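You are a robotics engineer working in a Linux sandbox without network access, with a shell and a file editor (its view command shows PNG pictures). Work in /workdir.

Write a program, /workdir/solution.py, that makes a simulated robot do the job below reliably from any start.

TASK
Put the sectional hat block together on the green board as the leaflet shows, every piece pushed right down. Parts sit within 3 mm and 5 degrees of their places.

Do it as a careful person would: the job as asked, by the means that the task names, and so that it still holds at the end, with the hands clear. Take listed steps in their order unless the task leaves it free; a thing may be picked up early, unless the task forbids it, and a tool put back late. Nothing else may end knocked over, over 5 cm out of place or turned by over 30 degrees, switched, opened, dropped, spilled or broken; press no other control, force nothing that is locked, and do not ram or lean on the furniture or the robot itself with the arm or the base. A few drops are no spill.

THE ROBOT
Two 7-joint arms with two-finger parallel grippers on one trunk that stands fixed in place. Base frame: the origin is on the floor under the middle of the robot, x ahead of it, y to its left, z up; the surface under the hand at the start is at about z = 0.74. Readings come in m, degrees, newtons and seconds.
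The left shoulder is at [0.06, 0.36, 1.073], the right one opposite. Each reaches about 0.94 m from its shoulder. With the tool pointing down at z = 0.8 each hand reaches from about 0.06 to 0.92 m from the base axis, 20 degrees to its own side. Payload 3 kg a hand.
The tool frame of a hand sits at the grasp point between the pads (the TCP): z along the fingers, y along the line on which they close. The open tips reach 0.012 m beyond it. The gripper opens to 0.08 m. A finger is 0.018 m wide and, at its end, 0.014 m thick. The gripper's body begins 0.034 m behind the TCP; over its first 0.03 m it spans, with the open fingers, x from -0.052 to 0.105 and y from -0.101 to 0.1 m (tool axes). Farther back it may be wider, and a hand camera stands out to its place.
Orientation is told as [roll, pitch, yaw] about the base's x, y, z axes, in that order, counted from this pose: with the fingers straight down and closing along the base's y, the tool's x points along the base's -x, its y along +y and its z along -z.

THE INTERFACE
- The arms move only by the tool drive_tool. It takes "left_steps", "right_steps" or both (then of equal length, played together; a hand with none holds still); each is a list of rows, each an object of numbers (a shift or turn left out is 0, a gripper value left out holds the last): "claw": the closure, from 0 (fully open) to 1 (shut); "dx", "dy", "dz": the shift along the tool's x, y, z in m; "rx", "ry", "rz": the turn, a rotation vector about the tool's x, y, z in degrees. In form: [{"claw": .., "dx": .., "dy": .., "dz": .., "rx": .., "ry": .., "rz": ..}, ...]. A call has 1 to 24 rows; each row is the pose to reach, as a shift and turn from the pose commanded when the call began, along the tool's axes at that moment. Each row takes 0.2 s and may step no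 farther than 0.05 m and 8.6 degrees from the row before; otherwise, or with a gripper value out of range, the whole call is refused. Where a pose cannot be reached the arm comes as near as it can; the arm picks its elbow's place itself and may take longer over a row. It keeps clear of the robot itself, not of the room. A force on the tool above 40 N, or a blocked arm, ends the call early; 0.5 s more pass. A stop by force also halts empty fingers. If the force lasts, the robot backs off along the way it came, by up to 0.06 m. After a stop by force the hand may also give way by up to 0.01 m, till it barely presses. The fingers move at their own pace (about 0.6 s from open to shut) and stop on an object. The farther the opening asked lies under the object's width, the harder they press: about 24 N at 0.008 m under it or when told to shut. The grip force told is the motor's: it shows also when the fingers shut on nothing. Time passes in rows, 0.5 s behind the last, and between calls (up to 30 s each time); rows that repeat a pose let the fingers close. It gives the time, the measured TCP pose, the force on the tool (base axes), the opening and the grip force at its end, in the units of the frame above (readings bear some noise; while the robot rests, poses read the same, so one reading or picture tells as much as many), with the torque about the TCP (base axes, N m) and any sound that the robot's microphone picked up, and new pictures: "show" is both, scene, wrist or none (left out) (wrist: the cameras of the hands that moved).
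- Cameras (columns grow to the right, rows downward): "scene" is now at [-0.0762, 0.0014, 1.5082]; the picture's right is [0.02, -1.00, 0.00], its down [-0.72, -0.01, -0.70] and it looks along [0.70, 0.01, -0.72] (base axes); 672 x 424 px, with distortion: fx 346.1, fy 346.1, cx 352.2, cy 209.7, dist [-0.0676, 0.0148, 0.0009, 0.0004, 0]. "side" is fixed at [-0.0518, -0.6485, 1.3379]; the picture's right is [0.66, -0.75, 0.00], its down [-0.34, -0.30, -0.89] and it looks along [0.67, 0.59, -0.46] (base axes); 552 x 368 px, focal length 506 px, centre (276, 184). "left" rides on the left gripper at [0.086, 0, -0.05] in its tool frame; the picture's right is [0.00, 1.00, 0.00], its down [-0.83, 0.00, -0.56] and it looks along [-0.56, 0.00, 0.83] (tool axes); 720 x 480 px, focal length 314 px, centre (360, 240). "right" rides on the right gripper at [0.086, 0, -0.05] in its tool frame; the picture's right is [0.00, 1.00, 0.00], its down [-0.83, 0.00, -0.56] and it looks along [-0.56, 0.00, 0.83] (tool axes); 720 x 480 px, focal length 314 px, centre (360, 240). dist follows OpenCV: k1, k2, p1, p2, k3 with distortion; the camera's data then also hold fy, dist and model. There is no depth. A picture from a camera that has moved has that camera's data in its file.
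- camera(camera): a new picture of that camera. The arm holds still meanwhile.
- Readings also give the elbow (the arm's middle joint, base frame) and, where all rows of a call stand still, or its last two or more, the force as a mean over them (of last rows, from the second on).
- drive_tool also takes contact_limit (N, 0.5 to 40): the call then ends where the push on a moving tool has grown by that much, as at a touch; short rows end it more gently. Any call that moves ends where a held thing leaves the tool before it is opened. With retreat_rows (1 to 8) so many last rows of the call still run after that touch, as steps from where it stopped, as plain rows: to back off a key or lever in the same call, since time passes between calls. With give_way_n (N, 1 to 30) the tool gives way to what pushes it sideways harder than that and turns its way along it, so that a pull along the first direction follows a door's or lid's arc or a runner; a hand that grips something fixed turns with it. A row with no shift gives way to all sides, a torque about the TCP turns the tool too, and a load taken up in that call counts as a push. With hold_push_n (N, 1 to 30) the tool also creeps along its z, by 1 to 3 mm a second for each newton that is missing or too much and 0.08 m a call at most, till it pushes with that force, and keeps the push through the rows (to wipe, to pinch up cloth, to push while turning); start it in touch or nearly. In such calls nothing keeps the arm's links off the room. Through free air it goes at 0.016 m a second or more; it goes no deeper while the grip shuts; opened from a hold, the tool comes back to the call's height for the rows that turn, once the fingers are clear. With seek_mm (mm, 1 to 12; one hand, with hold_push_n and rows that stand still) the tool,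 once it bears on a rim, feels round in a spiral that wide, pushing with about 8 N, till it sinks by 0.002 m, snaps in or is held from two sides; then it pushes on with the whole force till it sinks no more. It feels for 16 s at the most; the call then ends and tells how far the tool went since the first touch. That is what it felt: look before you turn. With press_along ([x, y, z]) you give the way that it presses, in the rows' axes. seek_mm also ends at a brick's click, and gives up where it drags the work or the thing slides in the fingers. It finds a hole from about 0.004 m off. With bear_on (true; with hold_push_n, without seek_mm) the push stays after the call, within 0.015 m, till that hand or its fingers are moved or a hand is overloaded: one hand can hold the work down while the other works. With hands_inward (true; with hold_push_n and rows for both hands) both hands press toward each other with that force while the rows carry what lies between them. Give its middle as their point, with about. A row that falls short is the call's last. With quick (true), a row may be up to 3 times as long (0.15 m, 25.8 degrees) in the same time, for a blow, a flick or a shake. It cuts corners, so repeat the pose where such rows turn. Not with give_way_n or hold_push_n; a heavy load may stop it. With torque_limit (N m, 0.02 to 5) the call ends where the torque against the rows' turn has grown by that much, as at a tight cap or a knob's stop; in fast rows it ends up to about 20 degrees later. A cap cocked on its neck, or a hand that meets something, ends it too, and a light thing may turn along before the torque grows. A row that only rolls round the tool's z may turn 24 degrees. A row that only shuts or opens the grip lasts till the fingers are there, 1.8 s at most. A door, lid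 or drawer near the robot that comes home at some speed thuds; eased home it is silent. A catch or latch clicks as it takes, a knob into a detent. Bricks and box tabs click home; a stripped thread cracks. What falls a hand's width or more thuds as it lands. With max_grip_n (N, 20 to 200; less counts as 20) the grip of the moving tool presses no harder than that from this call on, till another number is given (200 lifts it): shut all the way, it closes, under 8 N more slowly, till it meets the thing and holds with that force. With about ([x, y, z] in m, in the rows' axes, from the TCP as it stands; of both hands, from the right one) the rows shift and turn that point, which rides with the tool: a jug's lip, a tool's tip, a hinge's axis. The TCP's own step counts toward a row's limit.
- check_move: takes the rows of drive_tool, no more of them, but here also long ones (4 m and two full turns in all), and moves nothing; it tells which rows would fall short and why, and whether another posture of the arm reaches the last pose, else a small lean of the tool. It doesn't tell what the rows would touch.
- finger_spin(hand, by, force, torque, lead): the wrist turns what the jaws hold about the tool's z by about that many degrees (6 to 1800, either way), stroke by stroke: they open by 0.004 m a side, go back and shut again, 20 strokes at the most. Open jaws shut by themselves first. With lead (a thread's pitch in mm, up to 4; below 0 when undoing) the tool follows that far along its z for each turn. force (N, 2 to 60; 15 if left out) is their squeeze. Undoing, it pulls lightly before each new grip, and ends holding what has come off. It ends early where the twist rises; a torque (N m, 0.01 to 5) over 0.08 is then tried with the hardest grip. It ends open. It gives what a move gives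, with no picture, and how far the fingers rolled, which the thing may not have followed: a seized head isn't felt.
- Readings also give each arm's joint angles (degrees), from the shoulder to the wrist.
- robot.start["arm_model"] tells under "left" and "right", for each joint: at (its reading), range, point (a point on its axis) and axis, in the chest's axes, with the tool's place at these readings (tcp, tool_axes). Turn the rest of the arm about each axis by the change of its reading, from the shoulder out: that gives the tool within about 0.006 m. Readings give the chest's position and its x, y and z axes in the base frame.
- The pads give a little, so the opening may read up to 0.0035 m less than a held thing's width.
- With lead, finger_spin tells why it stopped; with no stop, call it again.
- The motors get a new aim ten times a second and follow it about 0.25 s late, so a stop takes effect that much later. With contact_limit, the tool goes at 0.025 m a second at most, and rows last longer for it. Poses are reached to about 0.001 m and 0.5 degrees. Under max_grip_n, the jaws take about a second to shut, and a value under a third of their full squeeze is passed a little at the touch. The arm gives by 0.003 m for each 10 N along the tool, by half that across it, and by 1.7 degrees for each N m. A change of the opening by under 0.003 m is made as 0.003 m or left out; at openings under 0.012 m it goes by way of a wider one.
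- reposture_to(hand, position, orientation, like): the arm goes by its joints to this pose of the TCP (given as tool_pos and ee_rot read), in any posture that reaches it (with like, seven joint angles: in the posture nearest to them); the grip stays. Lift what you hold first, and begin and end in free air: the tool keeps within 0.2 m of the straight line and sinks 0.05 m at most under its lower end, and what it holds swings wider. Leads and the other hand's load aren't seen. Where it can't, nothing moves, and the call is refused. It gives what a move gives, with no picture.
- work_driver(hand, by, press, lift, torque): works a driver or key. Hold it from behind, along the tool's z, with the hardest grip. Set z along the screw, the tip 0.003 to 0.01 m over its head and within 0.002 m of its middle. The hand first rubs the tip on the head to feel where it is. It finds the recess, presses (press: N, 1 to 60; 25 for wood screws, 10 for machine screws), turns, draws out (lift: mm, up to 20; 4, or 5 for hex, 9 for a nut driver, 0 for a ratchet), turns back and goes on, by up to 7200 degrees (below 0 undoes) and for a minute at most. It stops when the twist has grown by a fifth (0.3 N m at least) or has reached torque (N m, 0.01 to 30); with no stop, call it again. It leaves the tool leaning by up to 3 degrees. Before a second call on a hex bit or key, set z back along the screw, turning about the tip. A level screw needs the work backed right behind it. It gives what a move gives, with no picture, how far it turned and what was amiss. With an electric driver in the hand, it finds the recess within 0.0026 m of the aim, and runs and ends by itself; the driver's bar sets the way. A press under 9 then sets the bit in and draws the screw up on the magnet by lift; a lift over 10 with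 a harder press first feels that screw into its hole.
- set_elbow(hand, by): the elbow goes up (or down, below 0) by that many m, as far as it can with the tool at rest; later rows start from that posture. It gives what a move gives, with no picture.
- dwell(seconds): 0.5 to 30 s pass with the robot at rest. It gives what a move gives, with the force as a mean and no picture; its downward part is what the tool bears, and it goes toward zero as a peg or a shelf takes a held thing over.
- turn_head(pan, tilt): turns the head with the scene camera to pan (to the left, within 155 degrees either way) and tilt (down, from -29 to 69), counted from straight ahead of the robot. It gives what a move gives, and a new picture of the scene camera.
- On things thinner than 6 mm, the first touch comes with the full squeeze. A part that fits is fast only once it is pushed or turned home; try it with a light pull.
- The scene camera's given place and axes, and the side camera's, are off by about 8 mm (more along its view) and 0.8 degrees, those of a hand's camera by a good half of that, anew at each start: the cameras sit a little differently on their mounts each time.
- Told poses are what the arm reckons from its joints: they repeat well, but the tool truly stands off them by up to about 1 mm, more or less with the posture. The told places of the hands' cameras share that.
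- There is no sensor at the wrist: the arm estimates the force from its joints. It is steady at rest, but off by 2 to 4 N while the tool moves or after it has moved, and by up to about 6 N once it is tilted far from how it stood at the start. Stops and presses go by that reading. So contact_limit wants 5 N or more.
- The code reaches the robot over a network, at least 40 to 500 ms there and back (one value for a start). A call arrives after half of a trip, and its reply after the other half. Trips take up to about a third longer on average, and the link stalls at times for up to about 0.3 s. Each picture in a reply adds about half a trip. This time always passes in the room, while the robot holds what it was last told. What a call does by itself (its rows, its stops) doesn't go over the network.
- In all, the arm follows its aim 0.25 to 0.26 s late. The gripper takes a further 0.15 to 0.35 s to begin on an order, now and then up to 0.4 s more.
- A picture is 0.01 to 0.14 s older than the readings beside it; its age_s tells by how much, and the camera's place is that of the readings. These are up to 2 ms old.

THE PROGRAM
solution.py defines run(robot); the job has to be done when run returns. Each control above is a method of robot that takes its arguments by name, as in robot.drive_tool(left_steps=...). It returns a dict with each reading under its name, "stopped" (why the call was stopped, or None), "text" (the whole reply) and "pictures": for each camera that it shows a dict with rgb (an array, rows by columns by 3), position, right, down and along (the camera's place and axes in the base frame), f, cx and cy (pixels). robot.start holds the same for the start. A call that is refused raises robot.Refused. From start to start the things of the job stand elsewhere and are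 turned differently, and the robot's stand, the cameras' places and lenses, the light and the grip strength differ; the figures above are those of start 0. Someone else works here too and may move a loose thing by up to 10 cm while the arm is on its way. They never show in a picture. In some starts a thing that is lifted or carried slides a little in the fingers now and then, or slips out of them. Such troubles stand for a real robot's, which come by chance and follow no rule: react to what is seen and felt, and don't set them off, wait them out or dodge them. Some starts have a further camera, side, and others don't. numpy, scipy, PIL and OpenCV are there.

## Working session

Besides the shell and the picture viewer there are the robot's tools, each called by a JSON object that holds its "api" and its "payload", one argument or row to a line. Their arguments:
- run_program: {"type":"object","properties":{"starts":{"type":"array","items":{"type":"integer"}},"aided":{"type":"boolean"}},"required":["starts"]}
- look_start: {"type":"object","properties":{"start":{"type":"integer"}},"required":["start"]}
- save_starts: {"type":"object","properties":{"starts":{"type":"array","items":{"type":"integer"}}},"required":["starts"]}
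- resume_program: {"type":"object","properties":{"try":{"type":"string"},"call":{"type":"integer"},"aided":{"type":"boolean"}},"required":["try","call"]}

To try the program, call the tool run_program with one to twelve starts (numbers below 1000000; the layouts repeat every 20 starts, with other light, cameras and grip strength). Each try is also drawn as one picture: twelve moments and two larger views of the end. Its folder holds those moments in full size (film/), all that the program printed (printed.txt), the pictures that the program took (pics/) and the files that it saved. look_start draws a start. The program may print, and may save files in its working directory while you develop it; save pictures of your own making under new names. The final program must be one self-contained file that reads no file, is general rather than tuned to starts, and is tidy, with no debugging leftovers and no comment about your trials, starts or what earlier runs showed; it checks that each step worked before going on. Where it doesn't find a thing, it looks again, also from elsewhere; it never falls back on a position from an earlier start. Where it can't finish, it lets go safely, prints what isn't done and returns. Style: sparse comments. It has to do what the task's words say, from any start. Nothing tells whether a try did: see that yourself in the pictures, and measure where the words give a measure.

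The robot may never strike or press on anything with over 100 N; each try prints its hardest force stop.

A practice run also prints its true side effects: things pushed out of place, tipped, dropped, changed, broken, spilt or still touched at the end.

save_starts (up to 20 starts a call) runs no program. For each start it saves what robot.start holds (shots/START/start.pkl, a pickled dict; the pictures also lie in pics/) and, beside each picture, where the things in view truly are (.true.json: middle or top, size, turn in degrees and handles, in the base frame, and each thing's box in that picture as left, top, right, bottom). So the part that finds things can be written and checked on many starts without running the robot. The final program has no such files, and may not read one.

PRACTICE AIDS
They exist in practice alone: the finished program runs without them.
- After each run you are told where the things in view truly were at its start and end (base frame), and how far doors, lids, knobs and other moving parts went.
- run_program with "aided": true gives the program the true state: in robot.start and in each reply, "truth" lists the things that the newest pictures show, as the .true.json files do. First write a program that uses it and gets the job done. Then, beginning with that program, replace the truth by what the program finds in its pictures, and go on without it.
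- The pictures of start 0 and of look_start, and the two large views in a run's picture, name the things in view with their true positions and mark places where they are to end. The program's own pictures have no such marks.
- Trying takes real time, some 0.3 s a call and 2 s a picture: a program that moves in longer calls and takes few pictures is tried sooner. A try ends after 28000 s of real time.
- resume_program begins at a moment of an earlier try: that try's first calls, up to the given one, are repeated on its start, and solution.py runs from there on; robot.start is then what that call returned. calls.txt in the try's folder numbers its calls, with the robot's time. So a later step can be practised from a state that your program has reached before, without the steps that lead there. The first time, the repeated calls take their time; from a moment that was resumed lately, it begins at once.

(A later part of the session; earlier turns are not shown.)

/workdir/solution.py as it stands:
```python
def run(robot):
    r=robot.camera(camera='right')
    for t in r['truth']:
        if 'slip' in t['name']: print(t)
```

```bash
cd /workdir && python strip.py && cmp solution.py final_v5.py && echo same && wc -l solution.py && ls
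```

```text
undefined set()
unused set() set()
1903 lines; longest 120
same
1902 solution.py
aid.py
build.sh
cal0.pkl
dbg.py
dev.py
e1.py
e10.py
e11.py
e12.py
e13.py
e14.py
e15.py
e2.py
e3.py
e4.py
e5.py
e6.py
e7.py
e8.py
e9.py
ed.py
exp1.py
final_v1.py
final_v2.py
final_v3.py
final_v4.py
final_v5.py
g.sh
inject.py
joints.txt
log.txt
mkres.py
mkroll.py
mont.py
old
pics
res.py
runs
shots
show.py
solution.py
src
src_v1
src_v10
src_v11
src_v2
src_v3
src_v4
src_v5
src_v6
src_v7
src_v8
src_v9
start0
strip.py
t19.py
t20.py
t21.py
t30.py
t31.py
t32.py
t33.py
t34.py
t40.py
t41.py
t42.py
t43.py
t50.py
t51.py
t52.py
t53.py
t54.py
t55.py
t56.py
t57.py
t58.py
t60.py
t61.py
t62.py
t63.py
t70.py
t71.py
t72.py
t73.py
t74.py
t75.py
t76.py
t_board.py
t_p2.py
t_plan.py
tmp
```

```bash
cd /workdir && cat src/h_job.py
```

```text
class Bench:
    """What is known of the board and the pieces, and the looking that it takes."""

    def __init__(self, robot):
        self.robot = robot
        self.arms = [Arm(robot, "left"), Arm(robot, "right")]
        self.board = None
        self.pieces = []
        self.slots = []
        self.searches = 0

    def relief(self, without=None):
        return Relief(self.board, [p for p in self.pieces if p is not without], self.slots)

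    def solids(self, without=None):
        return [solid for p in self.pieces if p is not without for solid in p.solids()]

    def seated(self):
        return [p for p in self.pieces if p.seat is not None]

    def loose(self, shape):
        return [p for p in self.pieces if p.shape is shape and p.seat is None]

    def open_seats(self, shape):
        return [seat for seat in shape.seats if all(p.shape is not shape or p.seat != seat for p in self.pieces)]

    def missing(self):
        """The kinds of the pieces whose places are not known, the most distinct first."""
        return [shape for shape in (END, LONG_BRIM, SHORT_BRIM, SIDE, SLIP, WEDGE)
                for _ in shape.seats[sum(p.shape is shape for p in self.pieces):]]

    def nearest_arm(self, place):
        return min(self.arms, key=lambda arm: np.linalg.norm(arm.shoulder[:2] - place))

    def use(self, arm):
        """Clears the way for one arm."""
        for other in self.arms:
            if other is not arm or other.is_twisted():
                other.park(self.relief(other.load and other.load.piece))

    def look_around(self, arm, target, distance, wishes):
        self.use(arm)
        relief, views = self.relief(), []
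        for yaw, pitch in wishes:
            pose = arm.viewpoint(relief, target, distance, yaw * arm.sign, pitch)
            if pose is not None:
                arm.travel(relief, pose, 0.08)
                views.append(arm.look())
        return views

    def find_board(self):
        """Finds the board with the head camera, measures it with each hand's camera and surveys the pieces."""
        for arm in self.arms:
            arm.move(moved(arm.pose, max(1.04 - arm.pose[2, 3], 0) * UP))
            arm.move(arm.rest)
        for pan, tilt in ((0, 46), (15, 55), (-15, 38), (0, 62)):
            view = View(self.robot.turn_head(pan=pan, tilt=tilt)["pictures"]["scene"])
            score, self.board = search_board(view, (0.35, -0.4), (0.9, 0.4))
            log("scene", round(score, 2), fmt(self.board))
            with suppress(Trouble):
                for arm in self.arms:
                    if arm.board is None and score > 0.3:
                        self.measure_board(arm)
                        self.survey(arm)
            if all(arm.board is not None for arm in self.arms):
                self.board = self.arms[-1].board
                return
        raise Trouble("the board is nowhere to be seen")

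    def measure_board(self, arm):
        views = self.look_around(arm, self.board[:3, 3], 0.3, [(0, 0)])
        score, board = search_board_near(views[0], self.board, 0.08) if views else (0, None)
        if score < 0.25:
            raise Trouble(f"the {arm.side} hand does not see the board")
        self.board = board = flat_pose(*board[:2, 3], TABLE_Z + BOARD_HEIGHT, yaw_of(board))
        views += self.look_around(arm, board[:3, 3], 0.25, [(0, -15), (-75, 10), (-150, 12)])
        mount, board, share = calibrate(views, board)
        log(arm.side, mm(untwist(mount)), fmt(board), round(score, 2), round(share, 2))
        if share < 0.45:
            raise Trouble(f"the {arm.side} hand's pictures of the board do not agree")
        self.board, arm.board, arm.mount, arm.balance = board, board, mount, table_tint(views, board)

    def survey(self, arm):
        views = []
        for aside, wishes in ((0.28, [(-150, 15), (-75, 15), (0, 15)]), (0.44, [(45, 5), (-30, 20), (-105, 15)])):
            views += self.look_around(arm, self.board[:3, 3] + [-0.05, aside * arm.sign, 0.03], 0.32, wishes)
        self.detect(views, self.board[:2, 3] + [-0.05, 0.36 * arm.sign], 0.3, False, 0.45)

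    def scan(self, place):
        """Searches the surroundings of a place, and takes a closer look at what is unclear."""
        wishes = [(45, 10), (-30, 25), (-100, 25), (-165, 20), (-60, -20)]
        views = self.look_around(self.nearest_arm(place), np.r_[place, TABLE_Z + 0.03], 0.28, wishes)
        for hint in self.detect(views, place, 0.2, True, 0.65 - 0.12 * self.searches):
            if self.missing():
                wishes = [(70, 5), (10, 10), (-50, 10), (-110, 10), (-170, 5), (0, -25)]
                views = self.look_around(self.nearest_arm(hint[:2]), hint, 0.21, wishes)
                self.detect(views, hint[:2], 0.13, True, 0.42)

    def settle_face(self, piece):
        """Tells the long face of a fallen slip from its short one, which takes a look straight at it."""
        arm, (x, y, z) = self.nearest_arm(piece.core()[:2]), piece.pose[:3, 0] * np.sign(piece.pose[2, 0])
        yaw, tilt = np.degrees([np.arctan2(-y, -x) if z < 0.99 else 0, np.arccos(min(z, 1))])
        views = self.look_around(arm, piece.core(), 0.19, [(yaw * arm.sign, 22 - tilt)])
        fits = [fit_piece(SLIP, piece.pose @ turn(z=flip), views, FLAT if piece.rests() else NUDGED,
                          (0.004, 0.002, 0.001, 0.001), self.solids(piece), shift(*piece.core())) for flip in (0, 180)]
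        log("  face", [round(support, 2) for _, support in fits], [mm(untwist(inverse(piece.pose) @ pose))[:3] for pose, _ in fits])
        piece.pose = max(fits, key=lambda found: found[1])[0]

    def search(self, place):
        """Scans a place, then more and more of the table until all pieces are found."""
        self.scan(place)
        grid = apply(self.board, box_corners((-0.2, 0), (-0.42, -0.21, 0, 0.21, 0.42), [0]))[:, :2]
        for spot in sorted(grid, key=lambda spot: np.linalg.norm(spot - place)):
            if self.missing():
                self.scan(spot)
        self.searches += bool(self.missing())

    def detect(self, views, middle, reach, tumbled, enough):
        """Forgets loose pieces that have left their places and finds the missing ones; returns the places
        of finds that have too little support."""
        if len(views) < 3:
            return []
        hints = []
        for piece in [p for p in self.pieces if p.seat is None and np.abs(p.core()[:2] - middle).max() < reach]:
            if sum(view.contains(view.project(piece.core()), 40) for view in views) >= 3:
                if fit_piece(piece.shape, piece.pose, views, NUDGED, (0.003, 0.002), self.solids(piece))[1] < 0.35:
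                    log("  forget", piece.shape.name, fmt(piece.pose))
                    self.pieces.remove(piece)
        hull = Hull(views, self.board, middle - reach, middle + reach)
        for piece in self.pieces:
            hull.erase(piece)
        for shape in self.missing():
            seats = [seat_pose(self.board, shape, seat) for seat in self.open_seats(shape)]
            seats = [seat for seat in seats if np.abs(seat[:2, 3] - middle).max() < reach]
            solids = [*self.solids(), (hull_planes(BOARD_CORNERS), self.board)]
            pose, support = locate(shape, hull, views, solids, self.relief() if tumbled else None, seats)
            if support > enough:
                self.pieces.append(Piece(shape, pose))
                hull.erase(self.pieces[-1])
                self.found(self.pieces[-1], support, views)
            elif support > 0.33:
                hints.append(apply(pose, shape.core))
                log("  hint", shape.name, fmt(pose), round(support, 2))
        slots = [p.pose for p in self.loose(SLIP) if p.stands()]
        self.slots = slots if len(slots) >= len(self.slots) else self.slots
        return hints


class Job(Bench):
    def __init__(self, robot):
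        super().__init__(robot)
        self.piece = None
        self.last_seen = None
        self.presses, self.drags = Counter(), Counter()

    def plan(self, shape):
        """The next move for a kind of piece; one that has fallen comes first."""
        loose, seats, plans = self.loose(shape), self.open_seats(shape), {}
        for piece in loose:
            planner = Planner(self.arms, self.board, self.relief(piece), piece)
            plans.update({(piece, seat): planner.plan(seat) for seat in seats})
        pairings = [[plans[pair] for pair in zip(loose, order)] for order in permutations(seats)]
        pairing = min(pairings, key=lambda pairing: sum(min(plan.cost, 200) for plan in pairing))
        return min(pairing, key=lambda plan: (plan.piece.stands(), plan.cost))

    def pick(self, plan):
        arm, piece, shape = plan.arm, plan.piece, plan.piece.shape
        grasp = shape.grasps[plan.grasp]
        tool, away = grasp @ SKEWS[plan.skew], way_out(piece.pose @ grasp)
        self.use(arm)
        relief, backs = self.relief(), np.arange(0.01, 0.15, 0.004)
        hands = hand_points(np.array([0, 0.03, 0.06, 0.08]))
        room = relief.clearance(moved(piece.pose @ tool, np.outer(backs, away))[:, None], hands)
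        back = backs[np.argmax(np.minimum(room.min(1), 0.009))]
        arm.travel(relief, moved(piece.pose @ tool, (back + 0.08) * away), 0.08)
        views, pose = [], piece.pose
        for extra in (0.08, 0.005):
            arm.go(moved(pose @ tool, (back + extra) * away))
            views.append(arm.look())
            pose = self.refit(piece, views)
        piece.pose = pose
        self.take(arm, piece, plan.grasp, plan.skew, back * away)

    def refit(self, piece, views, hands=()):
        """The pose of a piece that is about to be taken."""
        others, frame = [*self.solids(piece), *hands], shift(*piece.core())
        spread = FLAT if piece.rests() else NUDGED
        pose, _ = fit_piece(piece.shape, piece.pose, views, spread, (0.005, 0.003, 0.0015, 0.001), others, frame)
        _, support = fit_piece(piece.shape, pose, views[-1:], spread, (0.002, 0.001), others, frame)
        log("  pre", mm(untwist(inverse(piece.pose) @ pose)), round(support, 2))
        if support < 0.27:
            raise Trouble(f"the {piece.shape.name} is no longer in its place")
        return pose

    def take(self, arm, piece, grasp, skew, offset):
        """Slides the fingers over the piece from the offset and closes them."""
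        shape, width = piece.shape, piece.shape.widths[grasp]
        tool = piece.pose @ shape.grasps[grasp] @ SKEWS[skew]
        arm.go(moved(tool, offset), opening=width + finger_room(skew))
        arm.grip(width + finger_room(skew))
        arm.go(tool, 0.005, contact_limit=12)
        arm.grip(0)
        if not max(width - 0.005, 0.003) < arm.opening < width + 0.003:
            arm.avoided.append(tool)
            raise Trouble(f"the fingers did not close on the {shape.name}")
        view, arm.skew = arm.look(), np.array(SKEW_ANGLES[skew])
        pose, _ = fit_held(shape, piece.pose, [view], (0.0007, 0.003, 0.0007, 0.7, 0.5, 3),
                           (0.003, 0.002, 0.001, 0.001), self.solids(piece), arm.skew)
        log("  shut", mm(untwist(inverse(piece.pose) @ pose)), round(_, 2), arm.opening)
        arm.load = Load(piece, inverse(view.tool) @ pose, arm.opening)

    def side_views(self, arm):
        """A picture of what one hand holds, taken by the other hand and told in the first one's frame."""
        other, (piece, held, _) = self.arms[arm is self.arms[0]], arm.load
        relief = self.relief(piece)
        parts = [box_corners(*box) for box in HAND_BOXES] + finger_corners(arm.opening)
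        for corners in parts:
            relief.add(corners, arm.pose, 0.02)
        pose = other.viewpoint(relief, apply(arm.pose @ held, piece.shape.core), 0.34, -90 * other.sign, -25)
        if pose is None:
            return []
        other.travel(relief, pose, 0.08)
        view = other.look()
        other.park(relief)
        view.pose = arm.board @ inverse(other.board) @ view.pose
        view.solids += [(hull_planes(corners), arm.pose) for corners in parts]
        return [view]

    def refit_load(self, arm, side_views=()):
        """Looks how the piece sits in the fingers now, for it may have slid or swung between the pads."""
        piece, held, width = arm.load
        view = arm.look()
        views, others = [view, *side_views], self.solids(piece)

        def refined(pose):
            return fit_piece(piece.shape, pose, views, (0.004, 0.0005, 0.004, 1, 4, 1), (0.005, 0.003, 0.002, 0.001),
                             others, view.tool)

        pose, support = fit_held(piece.shape, view.tool @ held, views, (0.0007, 0.0004, 0.0007, 0.7, 1.5, 0.7),
                                 (0.002, 0.001, 0.001), others, arm.skew)
        other, better = pose, support
        for angles in ((0,), (-8, 8), (-16, 16), (-24, 24)):
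            fits = [refined(view.tool @ shift(x, 0, z) @ turn(y=angle) @ held)
                    for x, z, angle in product((-0.008, 0, 0.008), (0, 0.008, 0.016, 0.024), angles)]
            best, score = refined(max(fits, key=lambda found: found[1])[0])
            if score > better + 0.002 * angles[-1]:
                other, better = best, score
            if better > 0.6:
                break
        log("  held", mm(untwist(inverse(view.tool) @ pose @ inverse(held))), round(support, 2),
            mm(untwist(inverse(view.tool) @ other @ inverse(held))), round(better, 2), "SLID" * int(better > max(support + 0.08, min(1.7 * support, 0.5))))
        slid = better > max(support + 0.08, min(1.7 * support, 0.5))
        arm.load = Load(piece, inverse(view.tool) @ (other if slid else pose), width)
        self.check_held(arm, view)
        return view

    def hand_over(self, plan):
        giver, taker, piece, shape = plan.arm, plan.ending.arm, plan.piece, plan.piece.shape
        relief = self.relief(piece)
        giver.travel(relief, plan.air @ inverse(giver.load.held))
        view = self.refit_load(giver)
        piece.pose = view.tool @ giver.load.held
        tools = piece.pose @ shape.grasps
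        gaps = hands_gap(view.tool, giver.load.width, tools, shape.widths)
        cost = plan.ending.costs + pose_costs(taker, tools, limit=85, caution=8) + np.maximum(0.01 - gaps, 0) / 0.002
        cost[(gaps < -0.001) | (tools[:, 1, 2] * taker.sign > 0)] = np.inf
        if np.isinf(cost.min()):
            raise Trouble(f"the {shape.name} cannot be handed over")
        grasp = cost.argmin()
        away = -tools[grasp, :3, 2]
        log("  hand over", round(cost.min(), 1), "gap %.1f" % (gaps[grasp] * 1e3), taker.angles(tools[grasp]).round())
        taker.travel(relief, moved(tools[grasp], 0.1 * away), 0.08)
        try:
            taker.go(moved(tools[grasp], 0.06 * away), 0.015)
            piece.pose = self.refit(piece, [taker.look()], view.solids)
            self.take(taker, piece, grasp, 0, 0.05 * away)
            giver.load = None
        finally:
            free = giver if taker.load else taker
            free.grip(free.opening + 0.012)
            free.go(free.aim @ shift(z=-0.1), 0.01)
            free.park(relief)
        self.refit_load(taker)
        self.use(taker)

    def line_up(self, ending, relief, hover):
        """Brings the piece to the hovering pose by sight; returns its goal as the last picture shows it."""
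        arm, goal, shape = ending.arm, ending.goal, ending.arm.load.piece.shape
        for _ in range(3):
            edge_on = ending.seat is not None and shape is SLIP
            view = self.refit_load(arm, self.side_views(arm) if edge_on else ())
            _, held, width = arm.load
            if ending.seat is not None:
                in_hand = Piece(shape, view.tool @ held).solids()
                board, support = fit_board(arm.board, [view], (0.001, 0.001, 0.0003, 0.05, 0.05, 0.3),
                                           (0.003, 0.002, 0.001), self.seated(), in_hand)
                log("  board", mm(untwist(inverse(arm.board) @ board)), round(support, 2))
                goal = board @ inverse(arm.board) @ ending.goal if support > 0.3 else ending.goal
            tool = hover @ goal @ inverse(held)
            early = release_height(relief, goal @ inverse(held), width)
            if release_height(relief, tool, width) > 0 or ending.seat is not None and early > shape.drop + 0.003:
                raise Trouble(f"the {shape.name} sits askew in the fingers")
            aligned = arm.is_at(tool, 0.003, 2.5)
            arm.go(tool)
            if aligned:
                break
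        return goal

    def lower(self, ending, relief, goal, hover, attempt):
        """Lowers the piece into its place; tells whether it went down."""
        arm, shape, grip = ending.arm, ending.arm.load.piece.shape, inverse(ending.arm.load.held)
        early = release_height(relief, goal @ grip, arm.load.width)
        if shape is SLIP and ending.seat is not None:
            ways = sorted((slip_way(goal, rock, early, 0.5 * attempt) for rock in (-1, 1)),
                          key=lambda way: arm.strain(way @ grip).sum())
            way = ways[attempt % 2 if np.isfinite(arm.strain(ways[1] @ grip).sum()) else 0]
            arm.go(way[0] @ grip, 0.01)
        else:
            start, level = hover[:3, 3], shape.entry[1]
            stops = [start] + [(*start[:2], level), (0, 0, level)] * int(start[:2].any()) + [(0, 0, early or -0.001)]
            way = moved(goal, polyline(stops, 24))

        def is_down():
            height = (arm.pose @ arm.load.held)[2, 3] - goal[2, 3]
            log("  down early %.1f" % (early * 1e3), mm(untwist(inverse(goal) @ arm.pose @ arm.load.held)), st(arm))
            return height < min(early + 0.004, shape.drop + 0.003)

        arm.drive([pose @ grip for pose in way], contact_limit=15)
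        if ending.seat is None:
            return True
        if attempt and shape is not SLIP and not is_down():
            arm.drive([arm.aim] * 2, hold_push_n=10, seek_mm=2 + 2 * attempt, press_along=arm.downward())
        return is_down()

    def deliver(self, ending):
        arm, goal = ending.arm, ending.goal
        piece, shape = arm.load.piece, arm.load.piece.shape
        relief = self.relief(piece)
        above = max(-relief.clearance(goal, shape.skin),
                    release_height(relief, goal @ inverse(arm.load.held), arm.load.width))
        if ending.seat is not None and shape in (SIDE, WEDGE, SLIP):
            above = max(above, CROWN_HEIGHT)
        hover = shift(*goal[:2, 0] * shape.entry[0] * (ending.seat is not None), above + 0.018)
        arm.travel(relief, hover @ goal @ inverse(arm.load.held))
        for attempt in range(4):
            goal = self.line_up(ending, relief, hover)
            if self.lower(ending, relief, goal, hover, attempt):
                break
            arm.rise(hover[2, 3] + goal[2, 3] - (arm.pose @ arm.load.held)[2, 3])
        else:
            raise Trouble(f"the {shape.name} did not go down")
        width, arm.load = arm.load.width, None
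        arm.grip(width + ({WEDGE: 0.0012, SLIP: 0.003}.get(shape, 0.008) if ending.seat is not None else 0.008))
        piece.pose = ending.goal
        arm.rise(max(0.024 + apply(goal, shape.corners)[:, 2].max() - arm.pose[2, 3], 0.01))

    def set_down(self, arm):
        """Puts what the hand holds on the free table, upright if it can."""
        piece, held, width = arm.load
        relief, shape = self.relief(piece), piece.shape
        under_hand = shift(z=-apply(stance() @ held, shape.corners)[:, 2].min()) @ stance() @ held
        spots = free_spots(self.board, relief, shape)
        goals = np.array([spot @ pose for pose in (np.eye(4), under_hand) for spot in spots])
        if len(goals):
            tools = goals @ inverse(held)
            cost = pose_costs(arm, tools) + tilt_of(goals) + 1000 * release_height(relief, tools, width)
            if np.isfinite(cost.min()):
                return self.deliver(Ending(arm, goals[cost.argmin()], None, None))
        raise Trouble(f"there is no room for the {shape.name}")

    def let_go(self, arm):
        """Lowers what the hand holds onto whatever is under it."""
        piece, held, width = arm.load
        height = apply(arm.pose @ held, piece.shape.corners)[:, 2].min() - TABLE_Z
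        arm.move(moved(arm.pose, -height * UP), 0.005, contact_limit=10)
        piece.pose, arm.load = arm.pose @ held, None
        arm.grip(width + 0.01)
        arm.rise(0.08)

    def press(self, arm, piece, seat):
        """Pushes the piece down with the closed fingertips; tells how far it still stands proud."""
        shape = piece.shape
        x = {LONG_BRIM: 0.0945, SHORT_BRIM: 0.1085, END: 0.052, SIDE: 0.044}.get(shape, shape.radius)
        relief = self.relief()
        cost, tool = arm.fingertips(relief, apply(arm.board @ turn(z=seat), [(x, 0, shape.height)]))
        if np.isinf(cost):
            raise Trouble(f"the {shape.name} is out of reach")
        arm.travel(relief, shift(z=0.026) @ tool)
        arm.grip(0)
        arm.move(shift(z=-0.003) @ tool, 0.004, contact_limit=15)
        proud = arm.pose[2, 3] - tool[2, 3]
        log("  press", round(proud * 1e3, 1), st(arm))
        if proud > 0.002:
            arm.drive([arm.aim] * 15, hold_push_n=25)
            proud = arm.pose[2, 3] - tool[2, 3]
            log("  push", round(proud * 1e3, 1), st(arm))
        arm.rise(0.025)
        return proud

    def drag(self, piece):
        """Slides a piece that no hand can take toward the open table, with the closed fingertips on top of it."""
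        relief = self.relief()
        self.drags[piece.shape] += 1
        for stroke in strokes(self.board, self.relief(piece), piece)[2 * (self.drags[piece.shape] - 1):24]:
            spot = drag_spot(relief, piece, unit(stroke))
            way = np.linspace(spot, spot + stroke - (0 if piece.rests() else 0.015) * UP, 6)
            touches = [(*arm.fingertips(relief, way), arm) for arm in self.arms]
            cost, tool, arm = min(touches, key=lambda touch: touch[0])
            if cost < 20:
                break
        else:
            raise Trouble(f"no hand can get at the {piece.shape.name}")
        log("== drag", piece.shape.name, arm.side, stroke.round(3), round(cost, 1), "from", fmt(piece.pose))
        self.use(arm)
        arm.stroke(relief, tool, stroke, 10 if piece.rests() else 6, piece.rests())
        piece.pose = moved(piece.pose, stroke)

    def centre_wedge(self):
        """Strokes the wedge's top toward the middle until it leaves a gap for a slip on both sides."""
        arm, wedge = self.nearest_arm(self.board[:2, 3]), next(p for p in self.pieces if p.shape is WEDGE)
        relief, goal = self.relief(), seat_pose(arm.board, WEDGE, wedge.seat)
        gain, before = 2.0, 0.0
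        for _ in range(5):
            views = self.look_around(arm, apply(goal, (0, 0, WEDGE.height)), 0.17, [(0, 10)])
            pose, support = self.fit_in_seat(wedge, goal, views)
            aside = (inverse(goal) @ pose)[1, 3]
            log("  wedge aside %.1f" % (aside * 1e3), round(support, 2))
            if abs(aside) < 0.0025 or support < 0.2:
                return
            gain, before = gain * (0.5 if aside * before < 0 else 1.5), aside
            start = aside + 0.008 * np.sign(aside)
            way = apply(goal, [(0, y, WEDGE.height) for y in (start, start - np.clip(gain * aside, -0.02, 0.02))])
            cost, tool = arm.fingertips(relief, way)
            if np.isfinite(cost):
                arm.stroke(relief, tool, way[1] - way[0], 5)

    def fit_in_seat(self, piece, goal, views):
        fits = [fit_piece(piece.shape, goal @ shift(y=aside), views, SEATED, (0.003, 0.002, 0.0015), self.solids(piece))
                for aside in ((0, -0.005, 0.005) if piece.shape is WEDGE else (0,))]
        return max(fits, key=lambda found: found[1])

    def finish(self, arm, piece, seat, seen=False):
        """Presses the piece home and checks it by touch and by sight."""
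        self.use(arm)
        self.presses[piece.shape, seat] += 1
        proud, goal = self.press(arm, piece, seat), seat_pose(arm.board, piece.shape, seat)
        views = self.look_around(arm, apply(goal, piece.shape.core), 0.2, [(arm.angles(arm.pose)[0] * arm.sign, 10)])
        pose, support = self.fit_in_seat(piece, goal, views)
        log("  inspect", mm(untwist(inverse(goal) @ pose)), round(support, 2))
        self.check_seated(Piece(piece.shape, goal), views)
        if abs(proud) > 0.0025 or not (seen or support > 0.3 and fits_seat(piece.shape, goal, pose)):
            raise Trouble(f"the {piece.shape.name} is not down in its place")
        piece.pose, piece.seat = goal, seat
        del self.presses[piece.shape, seat]

    def verify(self):
        """Looks the block over from several sides; a piece that is not in its seat counts as missing again."""
        arm = self.nearest_arm(self.board[:2, 3])
        views = self.look_around(arm, arm.board[:3, 3] + 0.04 * UP, 0.24, [(30, 10), (-45, 20), (-120, 20)])
        for piece in self.seated() if views else ():
            goal = seat_pose(arm.board, piece.shape, piece.seat)
            pose, support = self.fit_in_seat(piece, goal, views)
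            log("  verify", piece.shape.name, piece.seat, mm(untwist(inverse(goal) @ pose)), round(support, 2))
            if support < 0.25 or not fits_seat(piece.shape, goal, pose):
                self.pieces.remove(piece)
                self.last_seen = goal[:2, 3]

    def advance(self, shape):
        """Makes one move toward seating a kind of piece."""
        if not self.loose(shape):
            raise Trouble(f"a {shape.name} is nowhere to be seen")
        for piece, seat in product(self.loose(shape), self.open_seats(shape)):
            goal = seat_pose(self.board, shape, seat)
            if fits_seat(shape, goal, piece.pose, shape.drop + 0.005) and self.presses[shape, seat] < 2:
                self.piece = piece
                return self.finish(self.nearest_arm(goal[:2, 3]), piece, seat, fits_seat(shape, goal, piece.pose))
        if shape is SLIP:
            self.centre_wedge()
            for piece in self.loose(SLIP):
                if abs(piece.pose[2, 0]) > 0.4:
                    self.settle_face(piece)
        plan = self.plan(shape)
        self.piece = plan.piece
        if np.isinf(plan.cost):
            self.drag(plan.piece)
            return self.recover()
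        self.describe(plan)
        self.pick(plan)
        if plan.air is not None:
            self.hand_over(plan)
        self.deliver(plan.ending)
        if plan.ending.seat is not None:
            self.finish(plan.ending.arm, plan.piece, plan.ending.seat)

    def free_hands(self):
        for arm in self.arms:
            if not arm.load and arm.pose[2, 3] < TABLE_Z + 0.12:
                if arm.opening > 0.003:
                    arm.grip(arm.opening + 0.01)
                away = way_out(arm.pose)
                arm.go(moved(arm.aim, (TABLE_Z + 0.13 - arm.pose[2, 3]) * away / away[2]), 0.015)
        for arm in self.arms:
            if arm.load:
                with suppress(Trouble):
                    self.set_down(arm)
            if arm.load:
                self.let_go(arm)

    def recover(self, in_doubt=False):
        """Frees the hands, and looks anew for the piece that was in work and for any other that is missing."""
        self.free_hands()
        if in_doubt:
            self.verify()
        lost, self.piece, known = self.piece, None, set(self.pieces)
        if lost:
            self.pieces.remove(lost)
            self.last_seen = lost.core()[:2]
        self.search(self.last_seen)
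        if lost and lost.shape.holes and not lost.stands():
            found = set(self.loose(lost.shape)) - known
            if len(found) == 1:
                found.pop().follow_roll(lost.pose)

    def undone(self):
        return [shape for shape in LEAFLET_ORDER for _ in self.open_seats(shape)]

    def build(self):
        """Works through the leaflet, taking up each trouble as it comes, until the block has passed its check."""
        self.find_board()
        self.last_seen = self.board[:2, 3] + [-0.05, 0.4 if {LONG_BRIM, SHORT_BRIM} & set(self.missing()) else -0.4]
        troubles, unsure = Counter(), bool(self.missing())
        while self.undone():
            shape = self.undone()[0]
            try:
                if unsure:
                    self.recover(troubles[shape] % 8 > 5)
                self.advance(self.undone()[0])
                self.piece, unsure = None, False
                if not self.undone():
                    self.verify()
                    if self.undone():
                        raise Trouble(f"a {self.undone()[0].name} is not in its place")
            except Exception as trouble:
                troubles[shape] += 1 if isinstance(trouble, Mishap) else 2
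                unsure = True
                log("TROUBLE", trouble, "" if isinstance(trouble, Trouble) else traceback.format_exc())
                if troubles[shape] > 24 or self.searches > 2:
                    raise
                print(f"Looking again: {trouble}.")

    def leave(self):
        """Puts down what is still held and clears the hands away."""
        with suppress(Trouble, self.robot.Refused):
            self.free_hands()
        for arm in self.arms if self.board is not None else ():
            with suppress(Trouble, self.robot.Refused):
                arm.park(self.relief())


def run(robot):
    job = Job(robot)
    try:
        job.build()
    except Exception as trouble:
        print(f"Stopped: {trouble}.")
    job.leave()
    if job.undone():
        print("Not in place: " + ", ".join(shape.name for shape in job.undone()) + ".")
    else:
        print("The hat block is together.")
```

```bash
cd /workdir && cat src/f_arm.py
```

```text
class Trouble(Exception):
    """A step did not work out."""


class Mishap(Trouble):
    """A piece has fallen, which says little against the plan."""


GIVE = 0.0003  # m per N along the tool
LEGS = np.array([np.interp(range(73), (0, 14, 58, 72), weights) for weights in np.eye(4)]).T
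ASIDES = np.array([np.zeros(6)] + [np.r_[apply(turn(z=heading), (-length, 0, 0)), 0, 0, 0]
                                   for heading in range(0, 360, 30) for length in (0.05, 0.11, 0.19)])


class Arm:
    def __init__(self, robot, side):
        self.robot, self.side = robot, side
        self.sign = 1 if side == "left" else -1
        self.mount = np.eye(4)
        self.balance = 1.0
        self.board = None
        self.load = None
        self.skew = np.zeros(3)
        self.stopped = None
        self.avoided = []
        self.read(robot.start)
        self.camera = inverse(self.pose) @ View(robot.start["pictures"][side]).told
        self.shoulder = np.add(robot.start["chest position"], robot.start["arm_model"][side]["point"][0])
        self.rest = shift(0.36, 0.48 * self.sign, 1.02) @ stance()

    def read(self, reply):
        roll, pitch, yaw = reply[self.side + "_ee_rot"]
        self.pose = self.aim = shift(*reply[self.side + "_tool_pos"]) @ stance(yaw, pitch, roll)
        self.opening = reply[self.side + "_opening"]
        self.joints = reply[self.side + "_joint angles"]
        self.reply = reply

    def strain(self, poses):
        """A cost that grows as the arm nears its full stretch, its tightest fold, the end of its last joint
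        or the other hand's resting place."""
        axis = poses[..., :3, 2]
        wrist = poses[..., :3, 3] - 0.207 * axis
        back, apart = self.shoulder - wrist, np.linalg.norm(wrist[..., :2] - self.rest[:2, 3] * [1, -1], axis=-1)
        toward = unit(back - dots(back, axis)[..., None] * axis)
        stretch = np.linalg.norm(back - 0.088 * toward, axis=-1)
        spin = np.degrees(np.arctan2(dots(toward, poses[..., :3, 1]), dots(toward, poses[..., :3, 0])))
        spin = np.abs(wrap(spin + 45 * self.sign))
        excess = [(stretch - 0.685) / 0.012, (0.23 - stretch) / 0.012, (spin - 120) / 16, (0.25 - apart) / 0.02]
        cost = (np.maximum(excess, 0) ** 2).sum(0)
        for pose in self.avoided:
            cost = cost + 8 * (np.abs((poses - pose) / [0.25, 0.25, 0.25, 0.2]).max((-1, -2)) < 1)
        return np.where((stretch < 0.713) & (stretch > 0.17) & (spin < 152) & (apart > 0.2), cost, np.inf)

    def angles(self, pose):
        """Yaw and lean, with the yaw on the branch that the last joint can reach."""
        lean = unit(np.cross(pose[:3, 2], UP)) * tilt_of(pose @ TOOL_DOWN)
        yaw = yaw_of(turn(*-lean) @ pose @ TOOL_DOWN)
        x, y = pose[:2, 3] - self.shoulder[:2]
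        middle = np.degrees(np.arctan2(y, x)) - 45 * self.sign
        return np.array([middle + wrap(yaw - middle), *lean[:2]])

    def drive(self, poses, opening=None, **options):
        """Plays the poses as rows; tells whether they ran through without a stop."""
        for first in range(0, len(poses), 24):
            batch, back = poses[first:first + 24], inverse(self.aim)
            rows = [dict(zip(("dx", "dy", "dz", "rx", "ry", "rz"), untwist(back @ p).tolist())) for p in batch]
            if opening is not None:
                for row in rows:
                    row["claw"] = float(np.clip(1 - opening / 0.08, 0, 1))
            self.read(self.robot.drive_tool(**{self.side + "_steps": rows}, **options))
            self.stopped = None if "left the tool" in str(self.reply["stopped"]) else self.reply["stopped"]
            self.check_load()
            if self.stopped or not self.is_at(batch[-1]):
                break
            if self.is_at(batch[-1], 0.002, 1.0):
                self.aim = batch[-1] @ twist(0.3 * untwist(inverse(batch[-1]) @ self.pose))
        return not self.stopped

    def check_load(self):
        if self.load and self.reply[self.side + "_gripper_force"] < 8:
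            self.read(self.robot.dwell(seconds=1.5))
        if self.load and self.opening < self.load.width / 2:
            (piece, held, _), self.load = self.load, None
            piece.pose = self.pose @ held
            raise Mishap(f"the {piece.shape.name} slipped out of the fingers")

    def downward(self):
        return (-self.aim[2, :3]).tolist()

    def coordinates(self, pose):
        return np.r_[pose[:3, 3], self.angles(pose)]

    def line(self, goal, step):
        first, last = self.coordinates(self.aim), self.coordinates(goal)
        last[3] = first[3] + wrap(last[3] - first[3])
        return poses_along([first, last], step)

    def is_at(self, goal, within=0.005, degrees=2.0):
        return is_near(self.pose, goal, within, degrees)

    def move(self, goal, step=0.03, opening=None, **options):
        """Goes straight to the goal; tells whether it arrived."""
        for _ in range(3):
            if not self.drive(self.line(goal, step), opening, **options):
                return False
            if self.is_at(goal):
                return True
        return False

    def go(self, goal, step=0.03, opening=None, **options):
        if not self.move(goal, step, opening, **options):
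            self.fail(goal)

    def fail(self, goal):
        self.avoided.append(goal)
        raise Trouble(f"the {self.side} hand did not get through: {self.stopped or 'out of reach'}")

    def lift_elbow(self):
        """Long moves let the elbow wander sideways; this brings it back up."""
        x, y, _ = unit((self.pose[:3, 3] - 0.207 * self.pose[:3, 2] - self.shoulder) * [1, 1, 0])
        if abs(np.dot(self.reply[self.side + "_elbow"] - self.shoulder, [-y, x, 0])) > 0.06:
            self.read(self.robot.set_elbow(hand=self.side, by=0.3))

    def is_twisted(self):
        return abs(self.joints[2]) > 55 or not self.load and (abs(self.joints[4]) > 110 or self.joints[5] < 0)

    def park(self, relief):
        """Goes to the resting place and takes the arm's natural posture there."""
        if not self.is_at(self.rest, 0.02, 10):
            try:
                self.travel(relief, self.rest)
            except Mishap:
                raise
            except Trouble:
                self.move(moved(self.pose, max(1.0 - self.pose[2, 3], 0) * UP))
                if self.pose[2, 3] < 0.9:
                    raise
        if not self.is_at(self.rest, 0.02, 10) or abs(self.joints[2]) > 20 or self.is_twisted():
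            self.reposture(self.rest, [-20, -40, 0, 160, 0, 65, -20])
        if self.is_at(self.rest, 0.02, 10) and self.is_twisted():
            self.unwind()

    def reposture(self, pose, like):
        with suppress(self.robot.Refused):
            position = pose[:3, 3].tolist()
            self.read(self.robot.reposture_to(hand=self.side, position=position, orientation=[0, 0, 0], like=like))

    def unwind(self):
        """Turns the joints back step by step, at a place where the upper arm stands upright."""
        spot, natural = moved(self.rest, (0.24, -0.1 * self.sign, 0.05)), np.array([0, 0, 0, 120, 0, 61, 0])
        self.move(spot)
        for step in (35, 35, 35, 35, 35, 360):
            self.reposture(spot, (self.joints + np.clip(natural - self.joints, -step, step)).tolist())
        self.move(self.rest)

    def rise(self, height):
        self.go(shift(z=height) @ self.aim, 0.015)

    def grip(self, opening):
        self.drive([self.aim] * 2, opening)

    def look(self):
        view = View(self.robot.camera(camera=self.side)["pictures"][self.side], self.mount, self.balance)
        view.tool = view.told @ inverse(self.camera)
        for corners in finger_corners(self.opening):
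            grown = corners + 0.0015 * np.sign(corners - corners.mean(0))
            view.solids.append((hull_planes(grown), view.tool))
            cv2.fillConvexPoly(view.fingers, cv2.convexHull(view.project(apply(view.tool, grown)).astype(np.int32)), 1)
        return view

    def viewpoint(self, relief, target, distance, yaw, pitch):
        """A free and reachable tool pose, near the wished yaw and pitch, that looks at the target."""
        sight = np.array([-np.sin(np.radians(22)), 0, np.cos(np.radians(22))])
        offsets = np.array(list(product(range(-180, 180, 15), range(-30, 31, 10), (0, 0.05, 0.1))))
        poses = np.array([shift(*target) @ stance(yaw + a, pitch + b)
                          @ shift(*(-(distance + c) * sight - self.camera[:3, 3])) for a, b, c in offsets])
        cost = ((offsets / [30, 12, 0.04]) ** 2).sum(1) + self.strain(poses)
        cost[(relief.clearance(poses, hand_points(0.08)) < 0.012) | (poses[:, 2, 3] < TABLE_Z + 0.11)] = np.inf
        return poses[cost.argmin()] if np.isfinite(cost.min()) else None

    def fingertips(self, relief, spots):
        """The best tool pose for touching the first spot with the closed fingertips and going on through
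        the others, and its cost."""
        offsets = np.array(list(product(range(-180, 180, 15), range(-36, 37, 6))))
        yaw = self.angles(self.pose)[0]
        tools = np.array([shift(z=0.009 * abs(np.sin(np.radians(b)))) @ stance(yaw + a, b) @ shift(z=-0.012)
                          for a, b in offsets])
        cost = ((offsets / [120, 12]) ** 2).sum(1)
        for spot in spots:
            cost += self.strain(moved(tools, spot)) / len(spots)
            cost[relief.clearance(moved(tools, spot), HAND_POINTS[HAND_POINTS[:, 2] < 0]) < 0.003] = np.inf
        return cost.min(), moved(tools[cost.argmin()], spots[0])

    def stroke(self, relief, tool, offset, push, level=True):
        """Feels for a top with the closed fingertips and draws them along it, pushing down with so many N."""
        self.travel(relief, shift(z=0.03) @ tool)
        self.grip(0)
        self.move(shift(z=-0.015) @ tool, 0.004, contact_limit=6)
        log("  touch %.1f" % ((self.pose[2, 3] - tool[2, 3]) * 1e3), st(self))
        step = min(np.linalg.norm(offset) / 8, 0.005)
        if level:
            self.drive(self.line(moved(self.pose, offset - GIVE * push * UP), step))
        else:
            self.drive(self.line(moved(self.aim, offset), step), 0, hold_push_n=push, press_along=self.downward())
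        log("  dragged", mm(untwist(inverse(tool) @ self.pose)), st(self))
        self.rise(0.04)

    def routes(self, relief, goal, points, asides):
        """Ways to the goal in three legs, of which the middle one turns the hand, and their costs; asides tell
        where the legs meet. A load stays low, and is best kept off other things and off the table's edges."""
        first, last = self.coordinates(self.pose), self.coordinates(goal)
        stops = LEGS @ np.array([[first, first + a, last + b, last] for a, b in asides])
        turns = np.array([leaning(*angles) for angles in stops[0, :, 3:]])
        level = stops[..., 2] - relief.clearance(moved(turns, stops[..., :3]), points, bool(self.load)) + 0.02
        steps = np.linalg.norm(np.diff(stops, axis=1) * [1, 1, 0, 0.001, 0.001, 0.001], axis=-1)
        if self.load:
            along = np.pad(steps.cumsum(1), ((0, 0), (1, 0)))
            # A load may slide down in the fingers, so it gets more room over things than over the bare table.
            level += np.clip(level - (TABLE_Z + 0.02 - apply(turns, points)[..., 2].min(-1)), 0, 0.012)
            level[:, -1] = last[2]
            slopes = 3 * np.maximum(np.abs(along[:, None] - along[..., None]) - 0.035, 0)
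            stops[..., 2] = (level[:, None] - slopes).max(-1)
        else:
            stops[..., 2] = np.maximum(stops[..., 2], level.max(1, keepdims=True))
        poses = moved(turns, stops[..., :3])
        steps = np.c_[stops[:, 0, 2] - first[2], np.hypot(steps, np.diff(stops[..., 2]))]
        harm = 0.1 + (relief.fall_risk(poses @ self.load.held, self.load.piece.shape) if self.load else 0)
        strain = np.minimum(self.strain(poses), 100)
        return stops, (steps * harm).sum(1) + 0.02 * (strain.mean(1) + strain.max(1))

    def route(self, relief, goal, opening):
        points = hand_points(0.08 if opening else self.opening)
        if self.load:
            points = np.vstack([points, apply(self.load.held, self.load.piece.shape.skin)])
        choices, best = ASIDES if self.load else ASIDES[:4], [ASIDES[0], ASIDES[3]]
        for end in (0, 1, 0):
            asides = np.array([best] * len(choices))
            asides[:, end] = choices
            best = asides[self.routes(relief, goal, points[::3], asides)[1].argmin()]
        return self.routes(relief, goal, points, [best])[0][0]

    def travel(self, relief, goal, opening=None):
        """Goes up as far as it must, across and down."""
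        for _ in range(4):
            if self.is_at(goal):
                break
            stops = self.route(relief, goal, opening)
            if stops[0, 2] > self.pose[2, 3] + 0.002:
                self.rise(stops[0, 2] - self.pose[2, 3])
            stops = [self.coordinates(self.aim), *stops[1:], self.coordinates(goal)]
            poses = poses_along(stops, 0.02 if self.load else 0.03)
            lean = np.linalg.norm(stops[-1][4:] - stops[0][4:])
            for batch in np.array_split(poses, max(len(poses) // 24 + 1, int(lean / 20))):
                arrived = self.drive(batch, opening) and self.is_at(batch[-1])
                self.lift_elbow()
                if not arrived:
                    break
            if self.stopped:
                break
        if self.stopped or not self.is_at(goal):
            self.fail(goal)
```

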